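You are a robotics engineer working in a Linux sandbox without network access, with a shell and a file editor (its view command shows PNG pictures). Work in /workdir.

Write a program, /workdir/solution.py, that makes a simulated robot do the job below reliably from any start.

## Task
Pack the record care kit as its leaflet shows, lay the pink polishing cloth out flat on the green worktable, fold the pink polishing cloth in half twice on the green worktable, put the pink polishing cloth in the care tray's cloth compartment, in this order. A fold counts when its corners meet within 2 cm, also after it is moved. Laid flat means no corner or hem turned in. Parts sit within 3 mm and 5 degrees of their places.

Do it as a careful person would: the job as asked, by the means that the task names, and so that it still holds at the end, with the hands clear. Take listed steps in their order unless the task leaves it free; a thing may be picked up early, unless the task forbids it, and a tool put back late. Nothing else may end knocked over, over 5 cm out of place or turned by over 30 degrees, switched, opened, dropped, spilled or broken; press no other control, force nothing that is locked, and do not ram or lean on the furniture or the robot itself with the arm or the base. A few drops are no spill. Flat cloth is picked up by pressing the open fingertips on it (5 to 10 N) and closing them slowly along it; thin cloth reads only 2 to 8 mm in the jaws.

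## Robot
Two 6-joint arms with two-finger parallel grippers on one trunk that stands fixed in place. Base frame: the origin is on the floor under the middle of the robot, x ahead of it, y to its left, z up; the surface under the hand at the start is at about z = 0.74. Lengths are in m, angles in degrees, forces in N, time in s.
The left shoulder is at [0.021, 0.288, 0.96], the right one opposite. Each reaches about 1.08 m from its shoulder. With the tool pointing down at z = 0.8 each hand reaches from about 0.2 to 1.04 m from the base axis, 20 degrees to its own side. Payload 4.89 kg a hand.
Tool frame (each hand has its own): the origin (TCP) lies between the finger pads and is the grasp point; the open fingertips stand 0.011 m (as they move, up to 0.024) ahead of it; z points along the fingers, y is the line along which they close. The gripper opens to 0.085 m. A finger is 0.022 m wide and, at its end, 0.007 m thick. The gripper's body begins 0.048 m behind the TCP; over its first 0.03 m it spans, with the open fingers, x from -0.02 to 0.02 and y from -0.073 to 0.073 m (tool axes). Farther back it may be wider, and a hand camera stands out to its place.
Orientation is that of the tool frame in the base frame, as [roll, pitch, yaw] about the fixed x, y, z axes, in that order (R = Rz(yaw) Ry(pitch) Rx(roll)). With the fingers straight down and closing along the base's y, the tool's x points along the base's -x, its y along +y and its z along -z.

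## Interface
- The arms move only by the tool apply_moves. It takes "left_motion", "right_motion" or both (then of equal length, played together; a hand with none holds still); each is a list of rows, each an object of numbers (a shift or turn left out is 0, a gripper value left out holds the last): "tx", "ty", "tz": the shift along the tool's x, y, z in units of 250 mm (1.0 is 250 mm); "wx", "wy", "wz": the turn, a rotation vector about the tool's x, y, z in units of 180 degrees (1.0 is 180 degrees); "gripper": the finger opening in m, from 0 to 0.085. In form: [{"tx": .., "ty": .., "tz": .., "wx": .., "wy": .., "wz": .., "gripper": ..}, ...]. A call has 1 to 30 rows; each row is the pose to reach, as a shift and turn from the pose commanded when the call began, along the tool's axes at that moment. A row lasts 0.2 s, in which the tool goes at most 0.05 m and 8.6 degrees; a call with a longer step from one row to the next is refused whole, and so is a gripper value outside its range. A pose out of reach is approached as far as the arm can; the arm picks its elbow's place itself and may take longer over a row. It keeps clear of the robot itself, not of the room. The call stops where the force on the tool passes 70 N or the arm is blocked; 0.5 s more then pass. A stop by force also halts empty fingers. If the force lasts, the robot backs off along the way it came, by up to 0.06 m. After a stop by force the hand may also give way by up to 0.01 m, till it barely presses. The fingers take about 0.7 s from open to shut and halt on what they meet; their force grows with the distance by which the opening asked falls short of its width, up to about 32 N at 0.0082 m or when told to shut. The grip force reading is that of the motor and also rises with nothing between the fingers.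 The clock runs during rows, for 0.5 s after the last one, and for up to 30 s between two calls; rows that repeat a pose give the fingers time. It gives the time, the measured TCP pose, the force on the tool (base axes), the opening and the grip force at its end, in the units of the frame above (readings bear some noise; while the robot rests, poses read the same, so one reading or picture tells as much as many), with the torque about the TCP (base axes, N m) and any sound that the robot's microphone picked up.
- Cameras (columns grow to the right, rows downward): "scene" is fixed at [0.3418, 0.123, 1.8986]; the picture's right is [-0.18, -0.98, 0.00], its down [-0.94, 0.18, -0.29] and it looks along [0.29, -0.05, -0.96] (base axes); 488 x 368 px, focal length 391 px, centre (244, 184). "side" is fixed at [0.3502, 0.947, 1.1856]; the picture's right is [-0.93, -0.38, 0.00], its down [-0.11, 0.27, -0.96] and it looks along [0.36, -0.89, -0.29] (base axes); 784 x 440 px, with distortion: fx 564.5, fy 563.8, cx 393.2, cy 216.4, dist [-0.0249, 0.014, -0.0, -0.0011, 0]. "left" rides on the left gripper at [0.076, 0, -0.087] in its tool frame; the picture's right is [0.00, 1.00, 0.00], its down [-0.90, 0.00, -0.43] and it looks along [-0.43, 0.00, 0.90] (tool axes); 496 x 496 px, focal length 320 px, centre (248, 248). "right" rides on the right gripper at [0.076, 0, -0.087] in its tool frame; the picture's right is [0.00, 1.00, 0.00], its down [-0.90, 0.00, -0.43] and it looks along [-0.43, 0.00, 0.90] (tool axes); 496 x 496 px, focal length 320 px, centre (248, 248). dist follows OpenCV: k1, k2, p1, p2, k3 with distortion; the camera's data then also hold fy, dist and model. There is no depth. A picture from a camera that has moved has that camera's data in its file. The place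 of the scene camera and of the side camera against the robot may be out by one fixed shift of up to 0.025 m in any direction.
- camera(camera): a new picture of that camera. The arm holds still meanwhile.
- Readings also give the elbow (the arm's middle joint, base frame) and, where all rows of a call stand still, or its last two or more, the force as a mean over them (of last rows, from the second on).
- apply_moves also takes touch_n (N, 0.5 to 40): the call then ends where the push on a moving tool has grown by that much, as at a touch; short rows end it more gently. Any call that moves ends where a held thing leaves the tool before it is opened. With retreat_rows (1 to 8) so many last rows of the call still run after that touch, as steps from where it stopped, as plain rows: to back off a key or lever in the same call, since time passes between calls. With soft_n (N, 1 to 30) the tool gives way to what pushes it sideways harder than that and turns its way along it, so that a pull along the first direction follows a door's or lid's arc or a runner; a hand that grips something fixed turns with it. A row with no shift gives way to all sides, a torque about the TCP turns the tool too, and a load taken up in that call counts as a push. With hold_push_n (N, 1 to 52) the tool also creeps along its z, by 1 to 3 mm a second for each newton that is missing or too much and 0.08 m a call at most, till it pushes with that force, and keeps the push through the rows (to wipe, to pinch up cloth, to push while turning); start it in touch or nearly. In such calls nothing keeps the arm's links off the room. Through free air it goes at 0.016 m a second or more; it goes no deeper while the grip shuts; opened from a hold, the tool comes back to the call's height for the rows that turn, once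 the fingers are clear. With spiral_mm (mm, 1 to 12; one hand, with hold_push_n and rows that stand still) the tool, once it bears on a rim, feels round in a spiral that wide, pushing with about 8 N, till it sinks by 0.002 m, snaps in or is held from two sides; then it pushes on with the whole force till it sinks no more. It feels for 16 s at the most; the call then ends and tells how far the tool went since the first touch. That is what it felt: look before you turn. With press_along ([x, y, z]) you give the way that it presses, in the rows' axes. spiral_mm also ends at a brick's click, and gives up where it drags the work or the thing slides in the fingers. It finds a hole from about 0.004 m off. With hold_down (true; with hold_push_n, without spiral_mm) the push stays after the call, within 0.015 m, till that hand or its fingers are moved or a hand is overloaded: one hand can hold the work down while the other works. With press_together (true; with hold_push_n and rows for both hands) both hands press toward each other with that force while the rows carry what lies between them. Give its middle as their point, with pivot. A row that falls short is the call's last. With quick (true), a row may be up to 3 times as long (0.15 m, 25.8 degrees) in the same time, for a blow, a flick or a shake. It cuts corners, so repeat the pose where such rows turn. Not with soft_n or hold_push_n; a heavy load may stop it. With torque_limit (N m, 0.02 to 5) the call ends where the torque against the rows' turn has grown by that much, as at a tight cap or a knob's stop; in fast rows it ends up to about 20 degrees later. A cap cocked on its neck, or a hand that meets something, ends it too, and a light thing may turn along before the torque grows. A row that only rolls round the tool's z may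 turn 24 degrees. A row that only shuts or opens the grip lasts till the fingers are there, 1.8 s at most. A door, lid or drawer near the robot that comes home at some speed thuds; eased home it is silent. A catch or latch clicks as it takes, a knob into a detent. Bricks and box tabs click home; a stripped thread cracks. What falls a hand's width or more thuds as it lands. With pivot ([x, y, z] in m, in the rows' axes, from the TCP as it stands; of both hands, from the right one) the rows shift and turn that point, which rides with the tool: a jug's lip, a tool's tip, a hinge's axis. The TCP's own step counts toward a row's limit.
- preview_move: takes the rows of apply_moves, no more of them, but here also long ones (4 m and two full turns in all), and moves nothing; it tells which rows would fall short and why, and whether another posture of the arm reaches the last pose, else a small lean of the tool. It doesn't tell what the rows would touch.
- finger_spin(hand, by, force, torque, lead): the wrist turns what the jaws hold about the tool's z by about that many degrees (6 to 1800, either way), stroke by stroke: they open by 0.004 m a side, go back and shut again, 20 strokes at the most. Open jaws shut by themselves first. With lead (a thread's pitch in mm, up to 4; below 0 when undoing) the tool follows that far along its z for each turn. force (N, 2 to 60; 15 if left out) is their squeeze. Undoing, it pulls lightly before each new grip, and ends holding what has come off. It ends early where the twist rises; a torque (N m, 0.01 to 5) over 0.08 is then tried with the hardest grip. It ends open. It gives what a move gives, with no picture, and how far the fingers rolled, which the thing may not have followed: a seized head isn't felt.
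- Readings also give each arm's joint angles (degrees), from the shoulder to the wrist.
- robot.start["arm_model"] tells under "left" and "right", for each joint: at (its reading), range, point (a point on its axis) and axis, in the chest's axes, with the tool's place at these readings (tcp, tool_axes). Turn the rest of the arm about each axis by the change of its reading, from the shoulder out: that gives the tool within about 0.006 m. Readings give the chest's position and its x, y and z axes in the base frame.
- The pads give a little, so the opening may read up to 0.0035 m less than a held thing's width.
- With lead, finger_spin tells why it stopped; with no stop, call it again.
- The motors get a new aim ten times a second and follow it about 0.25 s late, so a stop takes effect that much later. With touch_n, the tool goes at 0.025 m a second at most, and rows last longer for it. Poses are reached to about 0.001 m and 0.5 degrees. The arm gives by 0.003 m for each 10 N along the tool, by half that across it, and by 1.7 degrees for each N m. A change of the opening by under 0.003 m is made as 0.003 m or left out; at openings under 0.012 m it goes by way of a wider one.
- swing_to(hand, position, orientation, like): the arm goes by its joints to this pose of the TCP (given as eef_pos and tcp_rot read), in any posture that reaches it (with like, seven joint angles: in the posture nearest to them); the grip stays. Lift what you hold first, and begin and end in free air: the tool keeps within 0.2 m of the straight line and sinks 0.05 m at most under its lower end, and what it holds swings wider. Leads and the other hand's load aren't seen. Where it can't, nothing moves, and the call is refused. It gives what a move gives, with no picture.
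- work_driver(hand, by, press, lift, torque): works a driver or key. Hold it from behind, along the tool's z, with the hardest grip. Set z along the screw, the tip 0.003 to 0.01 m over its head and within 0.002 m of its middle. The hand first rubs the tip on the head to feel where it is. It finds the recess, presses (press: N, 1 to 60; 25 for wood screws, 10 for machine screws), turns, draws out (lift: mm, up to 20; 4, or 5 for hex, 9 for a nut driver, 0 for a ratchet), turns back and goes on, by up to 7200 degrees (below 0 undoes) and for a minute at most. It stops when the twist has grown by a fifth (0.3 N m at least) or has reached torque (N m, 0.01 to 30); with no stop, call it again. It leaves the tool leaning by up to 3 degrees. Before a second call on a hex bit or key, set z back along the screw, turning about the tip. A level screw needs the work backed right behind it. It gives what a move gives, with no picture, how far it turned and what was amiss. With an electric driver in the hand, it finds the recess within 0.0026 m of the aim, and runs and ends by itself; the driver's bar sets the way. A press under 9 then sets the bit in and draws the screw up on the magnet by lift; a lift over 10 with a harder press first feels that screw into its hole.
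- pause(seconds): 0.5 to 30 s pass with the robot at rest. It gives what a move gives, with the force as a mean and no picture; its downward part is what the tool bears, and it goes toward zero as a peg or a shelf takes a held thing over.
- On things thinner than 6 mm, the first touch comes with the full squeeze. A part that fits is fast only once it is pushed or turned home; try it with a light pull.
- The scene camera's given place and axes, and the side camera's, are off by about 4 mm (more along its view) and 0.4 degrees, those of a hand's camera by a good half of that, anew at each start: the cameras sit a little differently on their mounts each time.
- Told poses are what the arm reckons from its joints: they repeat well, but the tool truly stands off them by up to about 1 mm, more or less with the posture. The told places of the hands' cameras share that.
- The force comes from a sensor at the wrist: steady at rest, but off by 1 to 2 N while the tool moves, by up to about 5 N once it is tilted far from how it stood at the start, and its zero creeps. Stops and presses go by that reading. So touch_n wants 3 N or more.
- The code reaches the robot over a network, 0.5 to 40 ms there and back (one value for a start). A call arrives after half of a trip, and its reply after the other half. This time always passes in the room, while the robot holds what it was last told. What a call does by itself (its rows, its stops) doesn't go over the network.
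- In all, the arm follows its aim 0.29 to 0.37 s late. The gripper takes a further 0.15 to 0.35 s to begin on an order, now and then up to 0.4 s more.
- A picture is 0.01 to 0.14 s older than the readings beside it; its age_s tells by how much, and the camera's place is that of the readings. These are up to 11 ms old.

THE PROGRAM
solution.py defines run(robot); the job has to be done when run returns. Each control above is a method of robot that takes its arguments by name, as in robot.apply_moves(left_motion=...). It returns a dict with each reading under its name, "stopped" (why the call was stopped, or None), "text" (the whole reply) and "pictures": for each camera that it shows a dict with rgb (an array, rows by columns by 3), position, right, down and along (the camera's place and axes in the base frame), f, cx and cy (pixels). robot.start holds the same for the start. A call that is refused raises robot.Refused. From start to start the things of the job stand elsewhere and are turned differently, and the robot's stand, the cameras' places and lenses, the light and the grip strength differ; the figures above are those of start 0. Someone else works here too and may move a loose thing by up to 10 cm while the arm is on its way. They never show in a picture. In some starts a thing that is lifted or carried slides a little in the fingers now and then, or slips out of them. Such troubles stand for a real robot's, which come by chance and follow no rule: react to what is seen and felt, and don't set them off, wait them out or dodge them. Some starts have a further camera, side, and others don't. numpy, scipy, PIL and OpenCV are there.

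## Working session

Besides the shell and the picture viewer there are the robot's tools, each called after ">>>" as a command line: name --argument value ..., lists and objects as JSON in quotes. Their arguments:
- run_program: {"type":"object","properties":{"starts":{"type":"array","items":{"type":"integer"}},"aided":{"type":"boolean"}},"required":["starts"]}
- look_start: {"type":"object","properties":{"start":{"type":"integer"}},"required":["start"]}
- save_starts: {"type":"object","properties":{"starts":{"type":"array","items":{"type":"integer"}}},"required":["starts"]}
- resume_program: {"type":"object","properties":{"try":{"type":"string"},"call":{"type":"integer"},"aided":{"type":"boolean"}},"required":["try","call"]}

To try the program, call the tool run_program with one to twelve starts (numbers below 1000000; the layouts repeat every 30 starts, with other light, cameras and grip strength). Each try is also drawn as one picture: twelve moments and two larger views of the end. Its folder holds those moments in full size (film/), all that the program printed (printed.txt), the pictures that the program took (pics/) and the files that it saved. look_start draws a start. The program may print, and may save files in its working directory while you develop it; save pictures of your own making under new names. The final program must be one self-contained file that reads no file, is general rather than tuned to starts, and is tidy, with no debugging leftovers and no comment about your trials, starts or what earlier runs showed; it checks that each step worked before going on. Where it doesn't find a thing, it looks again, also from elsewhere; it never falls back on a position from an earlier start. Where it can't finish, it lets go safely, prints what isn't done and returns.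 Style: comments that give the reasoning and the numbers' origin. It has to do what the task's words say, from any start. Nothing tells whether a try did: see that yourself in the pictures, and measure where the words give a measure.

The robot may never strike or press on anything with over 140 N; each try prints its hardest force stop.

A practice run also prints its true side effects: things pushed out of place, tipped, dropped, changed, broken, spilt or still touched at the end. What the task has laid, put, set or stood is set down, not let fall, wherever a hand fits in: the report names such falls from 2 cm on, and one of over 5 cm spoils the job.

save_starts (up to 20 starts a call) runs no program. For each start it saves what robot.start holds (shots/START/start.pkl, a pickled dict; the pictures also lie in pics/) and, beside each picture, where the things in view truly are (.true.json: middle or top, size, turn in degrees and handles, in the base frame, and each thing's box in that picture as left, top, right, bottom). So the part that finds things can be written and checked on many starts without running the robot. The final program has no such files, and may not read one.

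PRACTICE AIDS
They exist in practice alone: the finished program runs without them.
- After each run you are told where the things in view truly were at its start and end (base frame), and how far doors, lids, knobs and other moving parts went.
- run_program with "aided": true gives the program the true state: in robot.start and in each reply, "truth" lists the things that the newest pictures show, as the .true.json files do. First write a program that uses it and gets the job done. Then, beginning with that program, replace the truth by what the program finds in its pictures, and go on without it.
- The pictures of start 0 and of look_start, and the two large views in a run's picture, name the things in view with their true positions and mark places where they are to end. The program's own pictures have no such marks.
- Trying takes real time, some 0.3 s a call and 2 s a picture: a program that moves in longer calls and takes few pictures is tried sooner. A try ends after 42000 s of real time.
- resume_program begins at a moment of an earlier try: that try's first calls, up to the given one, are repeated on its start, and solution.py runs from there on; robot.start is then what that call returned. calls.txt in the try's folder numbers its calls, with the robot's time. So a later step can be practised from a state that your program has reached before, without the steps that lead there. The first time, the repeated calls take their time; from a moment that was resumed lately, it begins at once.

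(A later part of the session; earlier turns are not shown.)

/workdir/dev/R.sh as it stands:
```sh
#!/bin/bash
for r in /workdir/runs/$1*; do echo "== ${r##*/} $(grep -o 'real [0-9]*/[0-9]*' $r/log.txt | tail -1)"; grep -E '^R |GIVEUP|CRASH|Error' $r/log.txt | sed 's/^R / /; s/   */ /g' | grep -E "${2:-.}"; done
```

>>> run_program --starts '[870,840,880,886,856,857,827,892,862,894,898,875]' --aided true

```text
start 870: the program ran to its end; ended at 258 s after 142 calls; force stops 1, the hardest at 70 N; side effects: none; picture: runs/075_start870/film.png
truly, at the start (base frame, m): record care tray middle [0.677, -0.2, 0.761], turned -90.0 degrees; blue cleaner bottle middle [0.448, 0.067, 0.788], turned -36.0 degrees; orange cleaner bottle middle [0.53, -0.385, 0.776], turned -93.0 degrees; yellow stylus brush middle [0.54, -0.08, 0.774], turned -18.0 degrees; silver record weight middle [0.465, -0.03, 0.768], turned -87.0 degrees; black stylus scale middle [0.465, -0.365, 0.76], turned -84.0 degrees; walnut record brush middle [0.462, -0.221, 0.765], turned -85.0 degrees; green bubble level middle [0.448, -0.094, 0.76], turned -167.0 degrees; brass spindle adapter middle [0.53, -0.31, 0.765], turned -88.0 degrees; red stylus box middle [0.521, -0.135, 0.762], turned 92.0 degrees; purple stylus gel pot middle [0.533, -0.232, 0.762], turned -95.0 degrees; pink polishing cloth middle [0.774, 0.306, 0.758], its own corners [[0.811, 0.411, 0.741], [0.788, 0.335, 0.741], [0.833, 0.23, 0.741], [0.701, 0.235, 0.772]], 26% lying open; green worktable top [0.72, -0.18, 0.74], turned -90.0 degrees; care tray's cloth compartment top [0.677, -0.079, 0.755], turned -90.0 degrees; beige work board middle [0.605, -0.2, 0.744], turned -90.0 degrees
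truly, at the end (base frame, m): record care tray middle [0.677, -0.2, 0.761], turned -90.0 degrees; blue cleaner bottle middle [0.735, -0.255, 0.802], turned -24.0 degrees; orange cleaner bottle middle [0.53, -0.385, 0.776], turned -93.0 degrees; yellow stylus brush middle [0.54, -0.08, 0.774], turned -18.0 degrees; silver record weight middle [0.675, -0.265, 0.774], turned -82.0 degrees; black stylus scale middle [0.465, -0.365, 0.76], turned -84.0 degrees; walnut record brush middle [0.462, -0.221, 0.765], turned -85.0 degrees; green bubble level middle [0.448, -0.094, 0.76], turned -167.0 degrees; brass spindle adapter middle [0.53, -0.31, 0.765], turned -88.0 degrees; red stylus box middle [0.521, -0.135, 0.762], turned 92.0 degrees; purple stylus gel pot middle [0.533, -0.232, 0.762], turned -95.0 degrees; pink polishing cloth middle [0.519, 0.2, 0.748], its own corners [[0.475, 0.279, 0.748], [0.526, 0.285, 0.742], [0.672, 0.131, 0.748], [0.43, 0.073, 0.741]], 65% lying open; green worktable top [0.72, -0.18, 0.74], turned -90.0 degrees; care tray's cloth compartment top [0.677, -0.079, 0.755], turned -90.0 degrees

start 840: the program ran to its end; ended at 282 s after 143 calls; force stops 0; side effects: none; picture: runs/075_start840/film.png
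truly, at the start (base frame, m): record care tray middle [0.677, -0.2, 0.761], turned -90.0 degrees; blue cleaner bottle middle [0.448, 0.067, 0.788], turned -36.0 degrees; orange cleaner bottle middle [0.53, -0.385, 0.776], turned -93.0 degrees; yellow stylus brush middle [0.54, -0.08, 0.774], turned -18.0 degrees; silver record weight middle [0.465, -0.03, 0.768], turned -87.0 degrees; black stylus scale middle [0.465, -0.365, 0.76], turned -84.0 degrees; walnut record brush middle [0.462, -0.221, 0.765], turned -85.0 degrees; green bubble level middle [0.448, -0.094, 0.76], turned -167.0 degrees; brass spindle adapter middle [0.53, -0.31, 0.765], turned -88.0 degrees; red stylus box middle [0.521, -0.135, 0.762], turned 92.0 degrees; purple stylus gel pot middle [0.533, -0.232, 0.762], turned -95.0 degrees; pink polishing cloth middle [0.774, 0.306, 0.758], its own corners [[0.811, 0.411, 0.741], [0.788, 0.335, 0.741], [0.833, 0.23, 0.741], [0.701, 0.235, 0.772]], 26% lying open; green worktable top [0.72, -0.18, 0.74], turned -90.0 degrees; care tray's cloth compartment top [0.677, -0.079, 0.755], turned -90.0 degrees; beige work board middle [0.605, -0.2, 0.744], turned -90.0 degrees
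truly, at the end (base frame, m): record care tray middle [0.679, -0.2, 0.761], turned -91.0 degrees; blue cleaner bottle middle [0.736, -0.256, 0.802], turned -22.0 degrees; orange cleaner bottle middle [0.53, -0.385, 0.776], turned -93.0 degrees; yellow stylus brush middle [0.54, -0.08, 0.774], turned -18.0 degrees; silver record weight middle [0.676, -0.264, 0.774], turned -96.0 degrees; black stylus scale middle [0.465, -0.365, 0.76], turned -84.0 degrees; walnut record brush middle [0.462, -0.221, 0.765], turned -85.0 degrees; green bubble level middle [0.448, -0.094, 0.76], turned -167.0 degrees; brass spindle adapter middle [0.53, -0.31, 0.765], turned -88.0 degrees; red stylus box middle [0.521, -0.135, 0.762], turned 92.0 degrees; purple stylus gel pot middle [0.533, -0.232, 0.762], turned -95.0 degrees; pink polishing cloth middle [0.608, 0.208, 0.751], its own corners [[0.468, 0.104, 0.752], [0.558, 0.281, 0.741], [0.762, 0.29, 0.744], [0.583, 0.186, 0.741]], 39% lying open; green worktable top [0.72, -0.18, 0.74], turned -90.0 degrees; care tray's cloth compartment top [0.682, -0.079, 0.755], turned -91.0 degrees

start 880: the program ran to its end; ended at 380 s after 227 calls; force stops 0; side effects: none; picture: runs/075_start880/film.png
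truly, at the start (base frame, m): record care tray middle [0.627, -0.25, 0.761], turned -90.0 degrees; blue cleaner bottle middle [0.456, 0.03, 0.788], turned -10.0 degrees; orange cleaner bottle middle [0.493, -0.441, 0.776], turned 138.0 degrees; yellow stylus brush middle [0.467, -0.116, 0.774], turned -18.0 degrees; silver record weight middle [0.538, 0.018, 0.759], turned 19.0 degrees; black stylus scale middle [0.419, -0.485, 0.757], turned -157.0 degrees; walnut record brush middle [0.415, -0.29, 0.765], turned -94.0 degrees; green bubble level middle [0.422, -0.12, 0.76], turned -74.0 degrees; brass spindle adapter middle [0.494, -0.374, 0.765], turned 107.0 degrees; red stylus box middle [0.494, -0.17, 0.762], turned 175.0 degrees; purple stylus gel pot middle [0.483, -0.282, 0.762], turned -95.0 degrees; pink polishing cloth middle [0.752, 0.314, 0.759], its own corners [[0.754, 0.42, 0.741], [0.775, 0.334, 0.741], [0.814, 0.24, 0.741], [0.793, 0.354, 0.76]], 25% lying open; green worktable top [0.67, -0.23, 0.74], turned -90.0 degrees; care tray's cloth compartment top [0.627, -0.129, 0.755], turned -90.0 degrees; beige work board middle [0.555, -0.25, 0.744], turned -90.0 degrees
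truly, at the end (base frame, m): record care tray middle [0.627, -0.25, 0.761], turned -90.0 degrees; blue cleaner bottle middle [0.685, -0.305, 0.802], turned -139.0 degrees; orange cleaner bottle middle [0.493, -0.441, 0.776], turned 138.0 degrees; yellow stylus brush middle [0.467, -0.116, 0.774], turned -18.0 degrees; silver record weight middle [0.625, -0.314, 0.774], turned 17.0 degrees; black stylus scale middle [0.419, -0.485, 0.757], turned -158.0 degrees; walnut record brush middle [0.415, -0.29, 0.765], turned -94.0 degrees; green bubble level middle [0.422, -0.12, 0.76], turned -74.0 degrees; brass spindle adapter middle [0.494, -0.374, 0.765], turned 107.0 degrees; red stylus box middle [0.494, -0.17, 0.762], turned 175.0 degrees; purple stylus gel pot middle [0.483, -0.282, 0.762], turned -95.0 degrees; pink polishing cloth middle [0.557, 0.136, 0.745], its own corners [[0.611, 0.194, 0.741], [0.589, 0.216, 0.744], [0.591, 0.22, 0.741], [0.628, 0.183, 0.741]], 29% lying open; care tray's cloth compartment top [0.627, -0.129, 0.755], turned -90.0 degrees

start 886: the program ran to its end; ended at 417 s after 264 calls; force stops 0; side effects: none; picture: runs/075_start886/film.png
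truly, at the start (base frame, m): record care tray middle [0.727, -0.2, 0.761], turned -90.0 degrees; blue cleaner bottle middle [0.475, 0.09, 0.758], turned 4.0 degrees; orange cleaner bottle middle [0.58, -0.385, 0.776], turned -93.0 degrees; yellow stylus brush middle [0.58, -0.082, 0.774], turned -90.0 degrees; silver record weight middle [0.653, 0.104, 0.759], turned -23.0 degrees; black stylus scale middle [0.512, -0.399, 0.76], turned -34.0 degrees; walnut record brush middle [0.515, -0.24, 0.765], turned -94.0 degrees; green bubble level middle [0.536, -0.089, 0.76], turned 7.0 degrees; brass spindle adapter middle [0.58, -0.31, 0.765], turned -88.0 degrees; red stylus box middle [0.574, -0.174, 0.762], turned 171.0 degrees; purple stylus gel pot middle [0.583, -0.232, 0.762], turned -95.0 degrees; pink polishing cloth middle [0.898, 0.383, 0.759], its own corners [[0.852, 0.467, 0.741], [0.892, 0.392, 0.741], [0.991, 0.352, 0.742], [0.856, 0.367, 0.741]], 28% lying open; green worktable top [0.77, -0.18, 0.74], turned -90.0 degrees; care tray's cloth compartment top [0.727, -0.079, 0.755], turned -90.0 degrees; beige work board middle [0.655, -0.2, 0.744], turned -90.0 degrees
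truly, at the end (base frame, m): record care tray middle [0.727, -0.2, 0.761], turned -90.0 degrees; blue cleaner bottle middle [0.785, -0.255, 0.802], turned 101.0 degrees; orange cleaner bottle middle [0.58, -0.385, 0.776], turned -93.0 degrees; yellow stylus brush middle [0.58, -0.082, 0.774], turned -90.0 degrees; silver record weight middle [0.725, -0.265, 0.774], turned -20.0 degrees; black stylus scale middle [0.512, -0.399, 0.76], turned -34.0 degrees; walnut record brush middle [0.515, -0.24, 0.765], turned -94.0 degrees; green bubble level middle [0.536, -0.089, 0.76], turned 7.0 degrees; brass spindle adapter middle [0.58, -0.31, 0.765], turned -88.0 degrees; red stylus box middle [0.574, -0.174, 0.762], turned 171.0 degrees; purple stylus gel pot middle [0.583, -0.232, 0.762], turned -95.0 degrees; pink polishing cloth middle [0.733, -0.064, 0.761], its own corners [[0.669, -0.006, 0.758], [0.685, -0.018, 0.765], [0.682, 0.005, 0.779], [0.685, 0.005, 0.776]], 27% lying open; green worktable top [0.77, -0.18, 0.74], turned -90.0 degrees; care tray's cloth compartment top [0.727, -0.079, 0.755], turned -90.0 degrees; beige work board middle [0.655, -0.2, 0.744], turned -90.0 degrees

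start 856: the program ran to its end; ended at 312 s after 200 calls; force stops 0; side effects: none; picture: runs/075_start856/film.png
truly, at the start (base frame, m): record care tray middle [0.727, -0.2, 0.761], turned -90.0 degrees; blue cleaner bottle middle [0.475, 0.09, 0.758], turned 4.0 degrees; orange cleaner bottle middle [0.58, -0.385, 0.776], turned -93.0 degrees; yellow stylus brush middle [0.58, -0.082, 0.774], turned -90.0 degrees; silver record weight middle [0.653, 0.104, 0.759], turned -23.0 degrees; black stylus scale middle [0.512, -0.399, 0.76], turned -34.0 degrees; walnut record brush middle [0.515, -0.24, 0.765], turned -94.0 degrees; green bubble level middle [0.536, -0.089, 0.76], turned 7.0 degrees; brass spindle adapter middle [0.58, -0.31, 0.765], turned -88.0 degrees; red stylus box middle [0.574, -0.174, 0.762], turned 171.0 degrees; purple stylus gel pot middle [0.583, -0.232, 0.762], turned -95.0 degrees; pink polishing cloth middle [0.898, 0.383, 0.759], its own corners [[0.852, 0.467, 0.741], [0.892, 0.392, 0.741], [0.991, 0.352, 0.742], [0.856, 0.367, 0.741]], 28% lying open; green worktable top [0.77, -0.18, 0.74], turned -90.0 degrees; care tray's cloth compartment top [0.727, -0.079, 0.755], turned -90.0 degrees; beige work board middle [0.655, -0.2, 0.744], turned -90.0 degrees
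truly, at the end (base frame, m): record care tray middle [0.727, -0.2, 0.761], turned -90.0 degrees; blue cleaner bottle middle [0.785, -0.255, 0.802], turned 96.0 degrees; orange cleaner bottle middle [0.58, -0.385, 0.776], turned -93.0 degrees; yellow stylus brush middle [0.58, -0.082, 0.774], turned -90.0 degrees; silver record weight middle [0.724, -0.265, 0.774], turned -25.0 degrees; black stylus scale middle [0.512, -0.399, 0.76], turned -34.0 degrees; walnut record brush middle [0.515, -0.24, 0.765], turned -94.0 degrees; green bubble level middle [0.536, -0.089, 0.76], turned 7.0 degrees; brass spindle adapter middle [0.58, -0.31, 0.765], turned -88.0 degrees; red stylus box middle [0.574, -0.174, 0.762], turned 171.0 degrees; purple stylus gel pot middle [0.583, -0.232, 0.762], turned -95.0 degrees; pink polishing cloth middle [0.603, 0.198, 0.743], its own corners [[0.481, 0.071, 0.741], [0.497, 0.314, 0.741], [0.729, 0.329, 0.741], [0.666, 0.136, 0.741]], 92% lying open; green worktable top [0.77, -0.18, 0.74], turned -90.0 degrees; care tray's cloth compartment top [0.727, -0.079, 0.755], turned -90.0 degrees

start 857: the program ran to its end; ended at 325 s after 201 calls; force stops 0; side effects: none; picture: runs/075_start857/film.png
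truly, at the start (base frame, m): record care tray middle [0.527, -0.25, 0.761], turned -90.0 degrees; blue cleaner bottle middle [0.33, 0.024, 0.788], turned -160.0 degrees; orange cleaner bottle middle [0.363, -0.415, 0.776], turned 89.0 degrees; yellow stylus brush middle [0.38, -0.132, 0.774], turned -90.0 degrees; silver record weight middle [0.36, -0.066, 0.768], turned -12.0 degrees; black stylus scale middle [0.326, -0.529, 0.751], turned -144.0 degrees; walnut record brush middle [0.315, -0.29, 0.765], turned -94.0 degrees; green bubble level middle [0.315, -0.175, 0.76], turned -91.0 degrees; brass spindle adapter middle [0.38, -0.36, 0.765], turned -88.0 degrees; red stylus box middle [0.401, -0.175, 0.762], turned 81.0 degrees; purple stylus gel pot middle [0.383, -0.282, 0.762], turned -95.0 degrees; pink polishing cloth middle [0.562, 0.341, 0.757], its own corners [[0.565, 0.453, 0.741], [0.573, 0.364, 0.741], [0.639, 0.249, 0.741], [0.477, 0.326, 0.741]], 33% lying open; green worktable top [0.57, -0.23, 0.74], turned -90.0 degrees; care tray's cloth compartment top [0.527, -0.129, 0.755], turned -90.0 degrees; beige work board middle [0.455, -0.25, 0.744], turned -90.0 degrees; care kit leaflet middle [0.949, 0.22, 0.975], turned -89.0 degrees
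truly, at the end (base frame, m): record care tray middle [0.527, -0.25, 0.761], turned -90.0 degrees; blue cleaner bottle middle [0.584, -0.305, 0.802], turned -142.0 degrees; orange cleaner bottle middle [0.363, -0.415, 0.776], turned 89.0 degrees; yellow stylus brush middle [0.38, -0.132, 0.774], turned -90.0 degrees; silver record weight middle [0.524, -0.315, 0.774], turned -14.0 degrees; black stylus scale middle [0.326, -0.529, 0.751], turned -144.0 degrees; walnut record brush middle [0.315, -0.29, 0.765], turned -94.0 degrees; green bubble level middle [0.315, -0.175, 0.76], turned -91.0 degrees; brass spindle adapter middle [0.38, -0.36, 0.765], turned -88.0 degrees; red stylus box middle [0.401, -0.175, 0.762], turned 81.0 degrees; purple stylus gel pot middle [0.383, -0.282, 0.762], turned -95.0 degrees; pink polishing cloth middle [0.618, 0.136, 0.742], its own corners [[0.746, 0.007, 0.741], [0.521, 0.041, 0.741], [0.492, 0.267, 0.741], [0.744, 0.244, 0.744]], 99% lying open; green worktable top [0.57, -0.23, 0.74], turned -90.0 degrees; care tray's cloth compartment top [0.527, -0.129, 0.755], turned -90.0 degrees; care kit leaflet middle [0.949, 0.22, 0.975], turned -89.0 degrees

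start 827: the program ran to its end; ended at 318 s after 198 calls; force stops 0; side effects: none; picture: runs/075_start827/film.png
truly, at the start (base frame, m): record care tray middle [0.527, -0.25, 0.761], turned -90.0 degrees; blue cleaner bottle middle [0.33, 0.024, 0.788], turned -160.0 degrees; orange cleaner bottle middle [0.363, -0.415, 0.776], turned 89.0 degrees; yellow stylus brush middle [0.38, -0.132, 0.774], turned -90.0 degrees; silver record weight middle [0.36, -0.066, 0.768], turned -12.0 degrees; black stylus scale middle [0.326, -0.529, 0.751], turned -144.0 degrees; walnut record brush middle [0.315, -0.29, 0.765], turned -94.0 degrees; green bubble level middle [0.315, -0.175, 0.76], turned -91.0 degrees; brass spindle adapter middle [0.38, -0.36, 0.765], turned -88.0 degrees; red stylus box middle [0.401, -0.175, 0.762], turned 81.0 degrees; purple stylus gel pot middle [0.383, -0.282, 0.762], turned -95.0 degrees; pink polishing cloth middle [0.562, 0.341, 0.757], its own corners [[0.565, 0.453, 0.741], [0.573, 0.364, 0.741], [0.639, 0.249, 0.741], [0.477, 0.326, 0.741]], 33% lying open; green worktable top [0.57, -0.23, 0.74], turned -90.0 degrees; care tray's cloth compartment top [0.527, -0.129, 0.755], turned -90.0 degrees; box leaflet middle [0.945, -0.68, 0.975], turned -90.0 degrees; beige work board middle [0.455, -0.25, 0.744], turned -90.0 degrees
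truly, at the end (base frame, m): record care tray middle [0.527, -0.25, 0.761], turned -90.0 degrees; blue cleaner bottle middle [0.585, -0.305, 0.802], turned -150.0 degrees; orange cleaner bottle middle [0.363, -0.415, 0.776], turned 89.0 degrees; yellow stylus brush middle [0.38, -0.132, 0.774], turned -90.0 degrees; silver record weight middle [0.525, -0.314, 0.774], turned -12.0 degrees; black stylus scale middle [0.326, -0.529, 0.751], turned -144.0 degrees; walnut record brush middle [0.315, -0.29, 0.765], turned -94.0 degrees; green bubble level middle [0.315, -0.175, 0.76], turned -91.0 degrees; brass spindle adapter middle [0.38, -0.36, 0.765], turned -88.0 degrees; red stylus box middle [0.401, -0.175, 0.762], turned 81.0 degrees; purple stylus gel pot middle [0.383, -0.282, 0.762], turned -95.0 degrees; pink polishing cloth middle [0.632, 0.174, 0.742], its own corners [[0.528, 0.025, 0.741], [0.487, 0.278, 0.741], [0.738, 0.319, 0.747], [0.776, 0.08, 0.741]], 100% lying open; green worktable top [0.57, -0.23, 0.74], turned -90.0 degrees; care tray's cloth compartment top [0.527, -0.129, 0.755], turned -90.0 degrees; care kit leaflet middle [0.949, 0.22, 0.975], turned -89.0 degrees

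start 892: the program ran to its end; ended at 341 s after 211 calls; force stops 0; side effects: none; picture: runs/075_start892/film.png
truly, at the start (base frame, m): record care tray middle [0.627, -0.2, 0.761], turned -90.0 degrees; blue cleaner bottle middle [0.42, 0.091, 0.788], turned -120.0 degrees; orange cleaner bottle middle [0.476, -0.405, 0.776], turned -63.0 degrees; yellow stylus brush middle [0.468, -0.07, 0.774], turned -176.0 degrees; silver record weight middle [0.502, 0.072, 0.759], turned 176.0 degrees; black stylus scale middle [0.415, -0.365, 0.76], turned -84.0 degrees; walnut record brush middle [0.415, -0.24, 0.765], turned -94.0 degrees; green bubble level middle [0.418, -0.075, 0.76], turned 33.0 degrees; brass spindle adapter middle [0.48, -0.31, 0.765], turned -88.0 degrees; red stylus box middle [0.481, -0.171, 0.762], turned -4.0 degrees; purple stylus gel pot middle [0.483, -0.232, 0.762], turned -95.0 degrees; pink polishing cloth middle [0.752, 0.372, 0.757], its own corners [[0.706, 0.467, 0.741], [0.747, 0.394, 0.741], [0.857, 0.34, 0.741], [0.686, 0.316, 0.741]], 32% lying open; green worktable top [0.67, -0.18, 0.74], turned -90.0 degrees; care tray's cloth compartment top [0.627, -0.079, 0.755], turned -90.0 degrees; beige work board middle [0.555, -0.2, 0.744], turned -90.0 degrees; care kit leaflet middle [1.043, 0.207, 0.975], turned -91.0 degrees
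truly, at the end (base frame, m): record care tray middle [0.627, -0.2, 0.761], turned -90.0 degrees; blue cleaner bottle middle [0.684, -0.255, 0.802], turned -106.0 degrees; orange cleaner bottle middle [0.476, -0.405, 0.776], turned -63.0 degrees; yellow stylus brush middle [0.468, -0.07, 0.774], turned -176.0 degrees; silver record weight middle [0.625, -0.265, 0.774], turned 180.0 degrees; black stylus scale middle [0.415, -0.365, 0.76], turned -84.0 degrees; walnut record brush middle [0.415, -0.24, 0.765], turned -94.0 degrees; green bubble level middle [0.418, -0.075, 0.76], turned 33.0 degrees; brass spindle adapter middle [0.48, -0.31, 0.765], turned -88.0 degrees; red stylus box middle [0.481, -0.171, 0.762], turned -4.0 degrees; purple stylus gel pot middle [0.483, -0.232, 0.762], turned -95.0 degrees; pink polishing cloth middle [0.637, -0.073, 0.759], its own corners [[0.582, -0.009, 0.756], [0.586, -0.019, 0.763], [0.587, 0.002, 0.761], [0.589, 0.0, 0.756]], 27% lying open; green worktable top [0.67, -0.18, 0.74], turned -90.0 degrees; care tray's cloth compartment top [0.627, -0.079, 0.755], turned -90.0 degrees; beige work board middle [0.555, -0.2, 0.744], turned -90.0 degrees

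start 862: the program ran to its end; ended at 262 s after 159 calls; force stops 0; side effects: none; picture: runs/075_start862/film.png
truly, at the start (base frame, m): record care tray middle [0.627, -0.2, 0.761], turned -90.0 degrees; blue cleaner bottle middle [0.42, 0.091, 0.788], turned -120.0 degrees; orange cleaner bottle middle [0.476, -0.405, 0.776], turned -63.0 degrees; yellow stylus brush middle [0.468, -0.07, 0.774], turned -176.0 degrees; silver record weight middle [0.502, 0.072, 0.759], turned 176.0 degrees; black stylus scale middle [0.415, -0.365, 0.76], turned -84.0 degrees; walnut record brush middle [0.415, -0.24, 0.765], turned -94.0 degrees; green bubble level middle [0.418, -0.075, 0.76], turned 33.0 degrees; brass spindle adapter middle [0.48, -0.31, 0.765], turned -88.0 degrees; red stylus box middle [0.481, -0.171, 0.762], turned -4.0 degrees; purple stylus gel pot middle [0.483, -0.232, 0.762], turned -95.0 degrees; pink polishing cloth middle [0.751, 0.373, 0.757], its own corners [[0.706, 0.468, 0.741], [0.747, 0.395, 0.741], [0.857, 0.341, 0.741], [0.686, 0.316, 0.741]], 32% lying open; green worktable top [0.67, -0.18, 0.74], turned -90.0 degrees; care tray's cloth compartment top [0.627, -0.079, 0.755], turned -90.0 degrees; beige work board middle [0.555, -0.2, 0.744], turned -90.0 degrees
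truly, at the end (base frame, m): record care tray middle [0.627, -0.2, 0.761], turned -90.0 degrees; blue cleaner bottle middle [0.685, -0.255, 0.802], turned -103.0 degrees; orange cleaner bottle middle [0.476, -0.405, 0.776], turned -63.0 degrees; yellow stylus brush middle [0.468, -0.07, 0.774], turned -176.0 degrees; silver record weight middle [0.625, -0.265, 0.774], turned 169.0 degrees; black stylus scale middle [0.415, -0.365, 0.76], turned -84.0 degrees; walnut record brush middle [0.415, -0.24, 0.765], turned -94.0 degrees; green bubble level middle [0.418, -0.075, 0.76], turned 33.0 degrees; brass spindle adapter middle [0.48, -0.31, 0.765], turned -88.0 degrees; red stylus box middle [0.481, -0.171, 0.762], turned -4.0 degrees; purple stylus gel pot middle [0.483, -0.232, 0.762], turned -95.0 degrees; pink polishing cloth middle [0.635, -0.073, 0.76], its own corners [[0.581, -0.009, 0.756], [0.583, -0.022, 0.764], [0.584, 0.0, 0.765], [0.586, -0.004, 0.756]], 26% lying open; green worktable top [0.67, -0.18, 0.74], turned -90.0 degrees; care tray's cloth compartment top [0.627, -0.079, 0.755], turned -90.0 degrees; beige work board middle [0.555, -0.2, 0.744], turned -90.0 degrees

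start 894: the program ran to its end; ended at 316 s after 203 calls; force stops 0; side effects: none; picture: runs/075_start894/film.png
truly, at the start (base frame, m): record care tray middle [0.627, -0.25, 0.761], turned -90.0 degrees; blue cleaner bottle middle [0.546, 0.056, 0.788], turned 120.0 degrees; orange cleaner bottle middle [0.501, -0.409, 0.776], turned -39.0 degrees; yellow stylus brush middle [0.48, -0.132, 0.774], turned -90.0 degrees; silver record weight middle [0.394, -0.043, 0.768], turned 144.0 degrees; black stylus scale middle [0.445, -0.481, 0.758], turned -64.0 degrees; walnut record brush middle [0.415, -0.29, 0.765], turned -94.0 degrees; green bubble level middle [0.369, -0.156, 0.756], turned 53.0 degrees; brass spindle adapter middle [0.48, -0.36, 0.765], turned -88.0 degrees; red stylus box middle [0.49, -0.181, 0.762], turned -42.0 degrees; purple stylus gel pot middle [0.483, -0.282, 0.762], turned -95.0 degrees; pink polishing cloth middle [0.692, 0.345, 0.759], its own corners [[0.659, 0.446, 0.741], [0.69, 0.363, 0.741], [0.786, 0.303, 0.741], [0.634, 0.316, 0.741]], 28% lying open; green worktable top [0.67, -0.23, 0.74], turned -90.0 degrees; care tray's cloth compartment top [0.627, -0.129, 0.755], turned -90.0 degrees; beige work board middle [0.555, -0.25, 0.744], turned -90.0 degrees
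truly, at the end (base frame, m): record care tray middle [0.627, -0.25, 0.761], turned -90.0 degrees; blue cleaner bottle middle [0.685, -0.305, 0.802], turned 139.0 degrees; orange cleaner bottle middle [0.501, -0.409, 0.776], turned -39.0 degrees; yellow stylus brush middle [0.48, -0.132, 0.774], turned -90.0 degrees; silver record weight middle [0.625, -0.315, 0.774], turned 142.0 degrees; black stylus scale middle [0.445, -0.481, 0.758], turned -64.0 degrees; walnut record brush middle [0.415, -0.29, 0.765], turned -94.0 degrees; green bubble level middle [0.369, -0.156, 0.756], turned 53.0 degrees; brass spindle adapter middle [0.48, -0.36, 0.765], turned -88.0 degrees; red stylus box middle [0.49, -0.181, 0.762], turned -42.0 degrees; purple stylus gel pot middle [0.483, -0.282, 0.762], turned -95.0 degrees; pink polishing cloth middle [0.632, 0.152, 0.743], its own corners [[0.508, 0.022, 0.748], [0.508, 0.279, 0.741], [0.754, 0.28, 0.756], [0.734, 0.039, 0.741]], 94% lying open; green worktable top [0.67, -0.23, 0.74], turned -90.0 degrees; care tray's cloth compartment top [0.627, -0.129, 0.755], turned -90.0 degrees

start 898: the program ran to its end; ended at 284 s after 165 calls; force stops 0; side effects: none; picture: runs/075_start898/film.png
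truly, at the start (base frame, m): record care tray middle [0.62, -0.322, 0.761], turned 88.0 degrees; blue cleaner bottle middle [0.474, 0.126, 0.788], turned -115.0 degrees; orange cleaner bottle middle [0.489, -0.342, 0.776], turned 34.0 degrees; yellow stylus brush middle [0.484, -0.027, 0.774], turned -91.0 degrees; silver record weight middle [0.373, 0.142, 0.759], turned 5.0 degrees; black stylus scale middle [0.435, -0.363, 0.76], turned -85.0 degrees; walnut record brush middle [0.416, -0.184, 0.765], turned -95.0 degrees; green bubble level middle [0.418, -0.069, 0.76], turned -92.0 degrees; brass spindle adapter middle [0.479, -0.255, 0.765], turned -89.0 degrees; red stylus box middle [0.486, -0.122, 0.762], turned -24.0 degrees; purple stylus gel pot middle [0.484, -0.177, 0.762], turned -96.0 degrees; pink polishing cloth middle [0.744, 0.413, 0.757], its own corners [[0.705, 0.526, 0.741], [0.757, 0.466, 0.743], [0.851, 0.405, 0.741], [0.665, 0.339, 0.741]], 35% lying open; green worktable top [0.67, -0.13, 0.74], turned -90.0 degrees; care tray's cloth compartment top [0.617, -0.443, 0.755], turned 88.0 degrees; beige work board middle [0.556, -0.147, 0.744], turned -91.0 degrees; care kit leaflet middle [1.046, 0.289, 0.975], turned -89.0 degrees
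truly, at the end (base frame, m): record care tray middle [0.62, -0.322, 0.761], turned 88.0 degrees; blue cleaner bottle middle [0.564, -0.265, 0.802], turned 96.0 degrees; orange cleaner bottle middle [0.489, -0.342, 0.776], turned 34.0 degrees; yellow stylus brush middle [0.484, -0.027, 0.774], turned -91.0 degrees; silver record weight middle [0.623, -0.257, 0.774], turned 1.0 degrees; black stylus scale middle [0.435, -0.363, 0.76], turned -85.0 degrees; walnut record brush middle [0.416, -0.184, 0.765], turned -95.0 degrees; green bubble level middle [0.418, -0.069, 0.76], turned -92.0 degrees; brass spindle adapter middle [0.479, -0.255, 0.765], turned -89.0 degrees; red stylus box middle [0.486, -0.122, 0.762], turned -24.0 degrees; purple stylus gel pot middle [0.484, -0.177, 0.762], turned -96.0 degrees; pink polishing cloth middle [0.621, -0.437, 0.759], its own corners [[0.655, -0.362, 0.756], [0.69, -0.385, 0.76], [0.689, -0.384, 0.756], [0.683, -0.381, 0.756]], 29% lying open; green worktable top [0.67, -0.13, 0.74], turned -90.0 degrees; care tray's cloth compartment top [0.616, -0.443, 0.755], turned 88.0 degrees; yellow kids t-shirt middle [0.783, -0.686, 0.772], its own corners (two of the hem, then the upper outer ends) [[0.704, -0.69, 0.741], [0.776, -0.682, 0.741], [0.832, -0.784, 0.741], [0.728, -0.609, 0.741]], the middle of its top edge [0.867, -0.708, 0.745], 20% lying open; box leaflet middle [1.045, -0.58, 0.975], turned -90.0 degrees

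start 875: the program ran to its end; ended at 317 s after 192 calls; force stops 0; side effects: none; picture: runs/075_start875/film.png
truly, at the start (base frame, m): record care tray middle [0.577, -0.15, 0.761], turned -90.0 degrees; blue cleaner bottle middle [0.45, 0.159, 0.788], turned -166.0 degrees; orange cleaner bottle middle [0.43, -0.335, 0.776], turned -93.0 degrees; yellow stylus brush middle [0.456, -0.012, 0.774], turned -178.0 degrees; silver record weight middle [0.316, -0.002, 0.765], turned 1.0 degrees; black stylus scale middle [0.356, -0.36, 0.76], turned -13.0 degrees; walnut record brush middle [0.365, -0.19, 0.765], turned -94.0 degrees; green bubble level middle [0.39, -0.098, 0.76], turned -35.0 degrees; brass spindle adapter middle [0.43, -0.26, 0.765], turned -88.0 degrees; red stylus box middle [0.448, -0.098, 0.762], turned -121.0 degrees; purple stylus gel pot middle [0.433, -0.182, 0.762], turned -95.0 degrees; pink polishing cloth middle [0.65, 0.363, 0.757], its own corners [[0.63, 0.474, 0.741], [0.673, 0.396, 0.741], [0.744, 0.309, 0.741], [0.552, 0.339, 0.741]], 32% lying open; green worktable top [0.62, -0.13, 0.74], turned -90.0 degrees; care tray's cloth compartment top [0.577, -0.029, 0.755], turned -90.0 degrees; beige work board middle [0.505, -0.15, 0.744], turned -90.0 degrees; care kit leaflet middle [0.999, 0.277, 0.975], turned -89.0 degrees
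truly, at the end (base frame, m): record care tray middle [0.577, -0.15, 0.761], turned -90.0 degrees; blue cleaner bottle middle [0.635, -0.205, 0.802], turned -154.0 degrees; orange cleaner bottle middle [0.43, -0.335, 0.776], turned -93.0 degrees; yellow stylus brush middle [0.456, -0.012, 0.774], turned -178.0 degrees; silver record weight middle [0.576, -0.215, 0.774], turned 6.0 degrees; black stylus scale middle [0.356, -0.36, 0.76], turned -13.0 degrees; walnut record brush middle [0.365, -0.19, 0.765], turned -94.0 degrees; green bubble level middle [0.39, -0.098, 0.76], turned -35.0 degrees; brass spindle adapter middle [0.43, -0.26, 0.765], turned -88.0 degrees; red stylus box middle [0.448, -0.098, 0.762], turned -121.0 degrees; purple stylus gel pot middle [0.433, -0.182, 0.762], turned -95.0 degrees; pink polishing cloth middle [0.554, -0.024, 0.76], its own corners [[0.478, -0.007, 0.785], [0.489, 0.033, 0.765], [0.489, 0.032, 0.763], [0.489, 0.022, 0.756]], 27% lying open; green worktable top [0.62, -0.13, 0.74], turned -90.0 degrees; care tray's cloth compartment top [0.577, -0.029, 0.755], turned -90.0 degrees; beige work board middle [0.505, -0.15, 0.744], turned -90.0 degrees
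```

```bash
cd /workdir && dev/R.sh 075 'lay_flat|strip|quarter|pressed|tray' ; python dev/st.py 75
```

```text
== 075_start827 real 2/736
== 075_start840 real 2/804
== 075_start856 real 3/743
== 075_start857 real 2/732
== 075_start862 real 1/826
 lay_flat open 0.98 area 0.960 real 353
 strip True v26 far 3 -4 near 14 -12 top 17 spans [132. 263.] real 465
 quarter True v31 | al 7 0 1 lat -5 -18 -11 dz 2 -15 -16 top 19 | err 23 spans [136.3 136.5] real 662
 pressed v32 | al 9 4 6 lat -5 -17 -10 dz 4 -13 -14 top 19 | err 21 spans [135.7 136.5] real 687
 tray v36 | al 7 8 2 lat 21 17 13 dz 1 -8 -8 top 46 | err 22 spans [134. 136.9] real 824
== 075_start870 real 2/838
== 075_start875 real 1/943
 lay_flat open 0.99 area 0.991 real 449
 strip True v29 far -7 -0 near -3 -0 top 13 spans [135. 264.] real 568
 quarter True v34 | al 7 6 -11 lat -6 -7 2 dz -3 -5 -7 top 20 | err 20 spans [133. 137.8] real 783
 pressed v35 | al 9 9 -7 lat -5 -3 4 dz -4 -5 -8 top 25 | err 19 spans [131.8 140. ] real 809
 tray v39 | al 20 20 18 lat 36 35 25 dz -20 -22 -29 top 45 | err 46 spans [146.3 152.1] real 940
== 075_start880 real 1/1082
 lay_flat open 0.99 area 0.983 real 723
 strip True v41 far 4 2 near -5 -1 top 15 spans [133. 261.] real 838
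 quarter False v46 | al 3 30 16 lat 3 -42 -27 dz -3 -3 -3 top 18 | err 52 spans [143.9 153.1] real 1081
== 075_start886 real 2/1142
 lay_flat open 0.98 area 0.975 real 623
 strip True v39 far 6 -1 near 7 -1 top 10 spans [133. 261.] real 742
 quarter True v44 | al 12 12 -4 lat -4 -13 3 dz 4 -3 -2 top 22 | err 23 spans [131.2 140.6] real 971
 pressed v45 | al 13 16 -2 lat -2 -11 3 dz 4 -4 -3 top 25 | err 23 spans [131.4 141.5] real 1001
 tray v49 | al 3 6 -13 lat 23 22 16 dz 14 11 -7 top 44 | err 27 spans [141.5 142.2] real 1138
== 075_start892 real 1/1055
 lay_flat open 1.0 area 0.986 real 569
 strip True v35 far 3 -1 near 6 -14 top 18 spans [131. 265.] real 687
 quarter True v40 | al 6 0 -1 lat -3 -22 -5 dz 1 -12 -7 top 16 | err 25 spans [132.7 135.7] real 887
 pressed v41 | al 8 9 0 lat -2 -11 -3 dz -2 -5 -5 top 12 | err 15 spans [131.2 136. ] real 924
 tray v45 | al 7 8 -1 lat 20 18 11 dz -2 -7 -7 top 38 | err 21 spans [133.1 138.4] real 1054
== 075_start894 real 1/761
== 075_start898 real 2/890
 lay_flat open 0.98 area 0.986 real 322
 strip True v27 far -5 -4 near -3 -4 top 15 spans [135. 263.] real 439
 quarter True v32 | al 3 1 -9 lat -6 -2 3 dz -2 -3 -3 top 19 | err 15 spans [134. 134.2] real 682
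 pressed v33 | al 7 7 -5 lat -6 -3 2 dz -2 -4 -4 top 22 | err 14 spans [132.7 136.2] real 704
 tray v37 | al 28 27 22 lat -31 -30 -25 dz 4 0 0 top 36 | err 42 spans [147.7 151.4] real 885
075 17 pSmmmmSmmm --
075 0 pSpSp --
075 16 pSmmmSmmmS --
075 17 pSSmmmSmmm --
075 22 pS               flat z [13  1  1  1] | off  5 21 z  2 17 top 17.0 BAD
075 0 pSpSS --
075  5 pSmm             flat z [3 4 7 3] | off  8  5 z  4  5 top 13.0 
075 10 pSpSmm           flat z [13  1  5  1] | off  5 15 z  4 15 top 15.0 
075 16 pSmmmmSm         flat z [1 0 1 2] | off  6  7 z  5  2 top 10.0 
075 22 pSmSm            flat z [1 1 6 1] | off  4 16 z  3 15 top 18.0 BAD
075 24 pSmmmSmmmS --
075 28 pS               flat z [1 7 1 3] | off  6  5 z  2  5 top 15.0 
```

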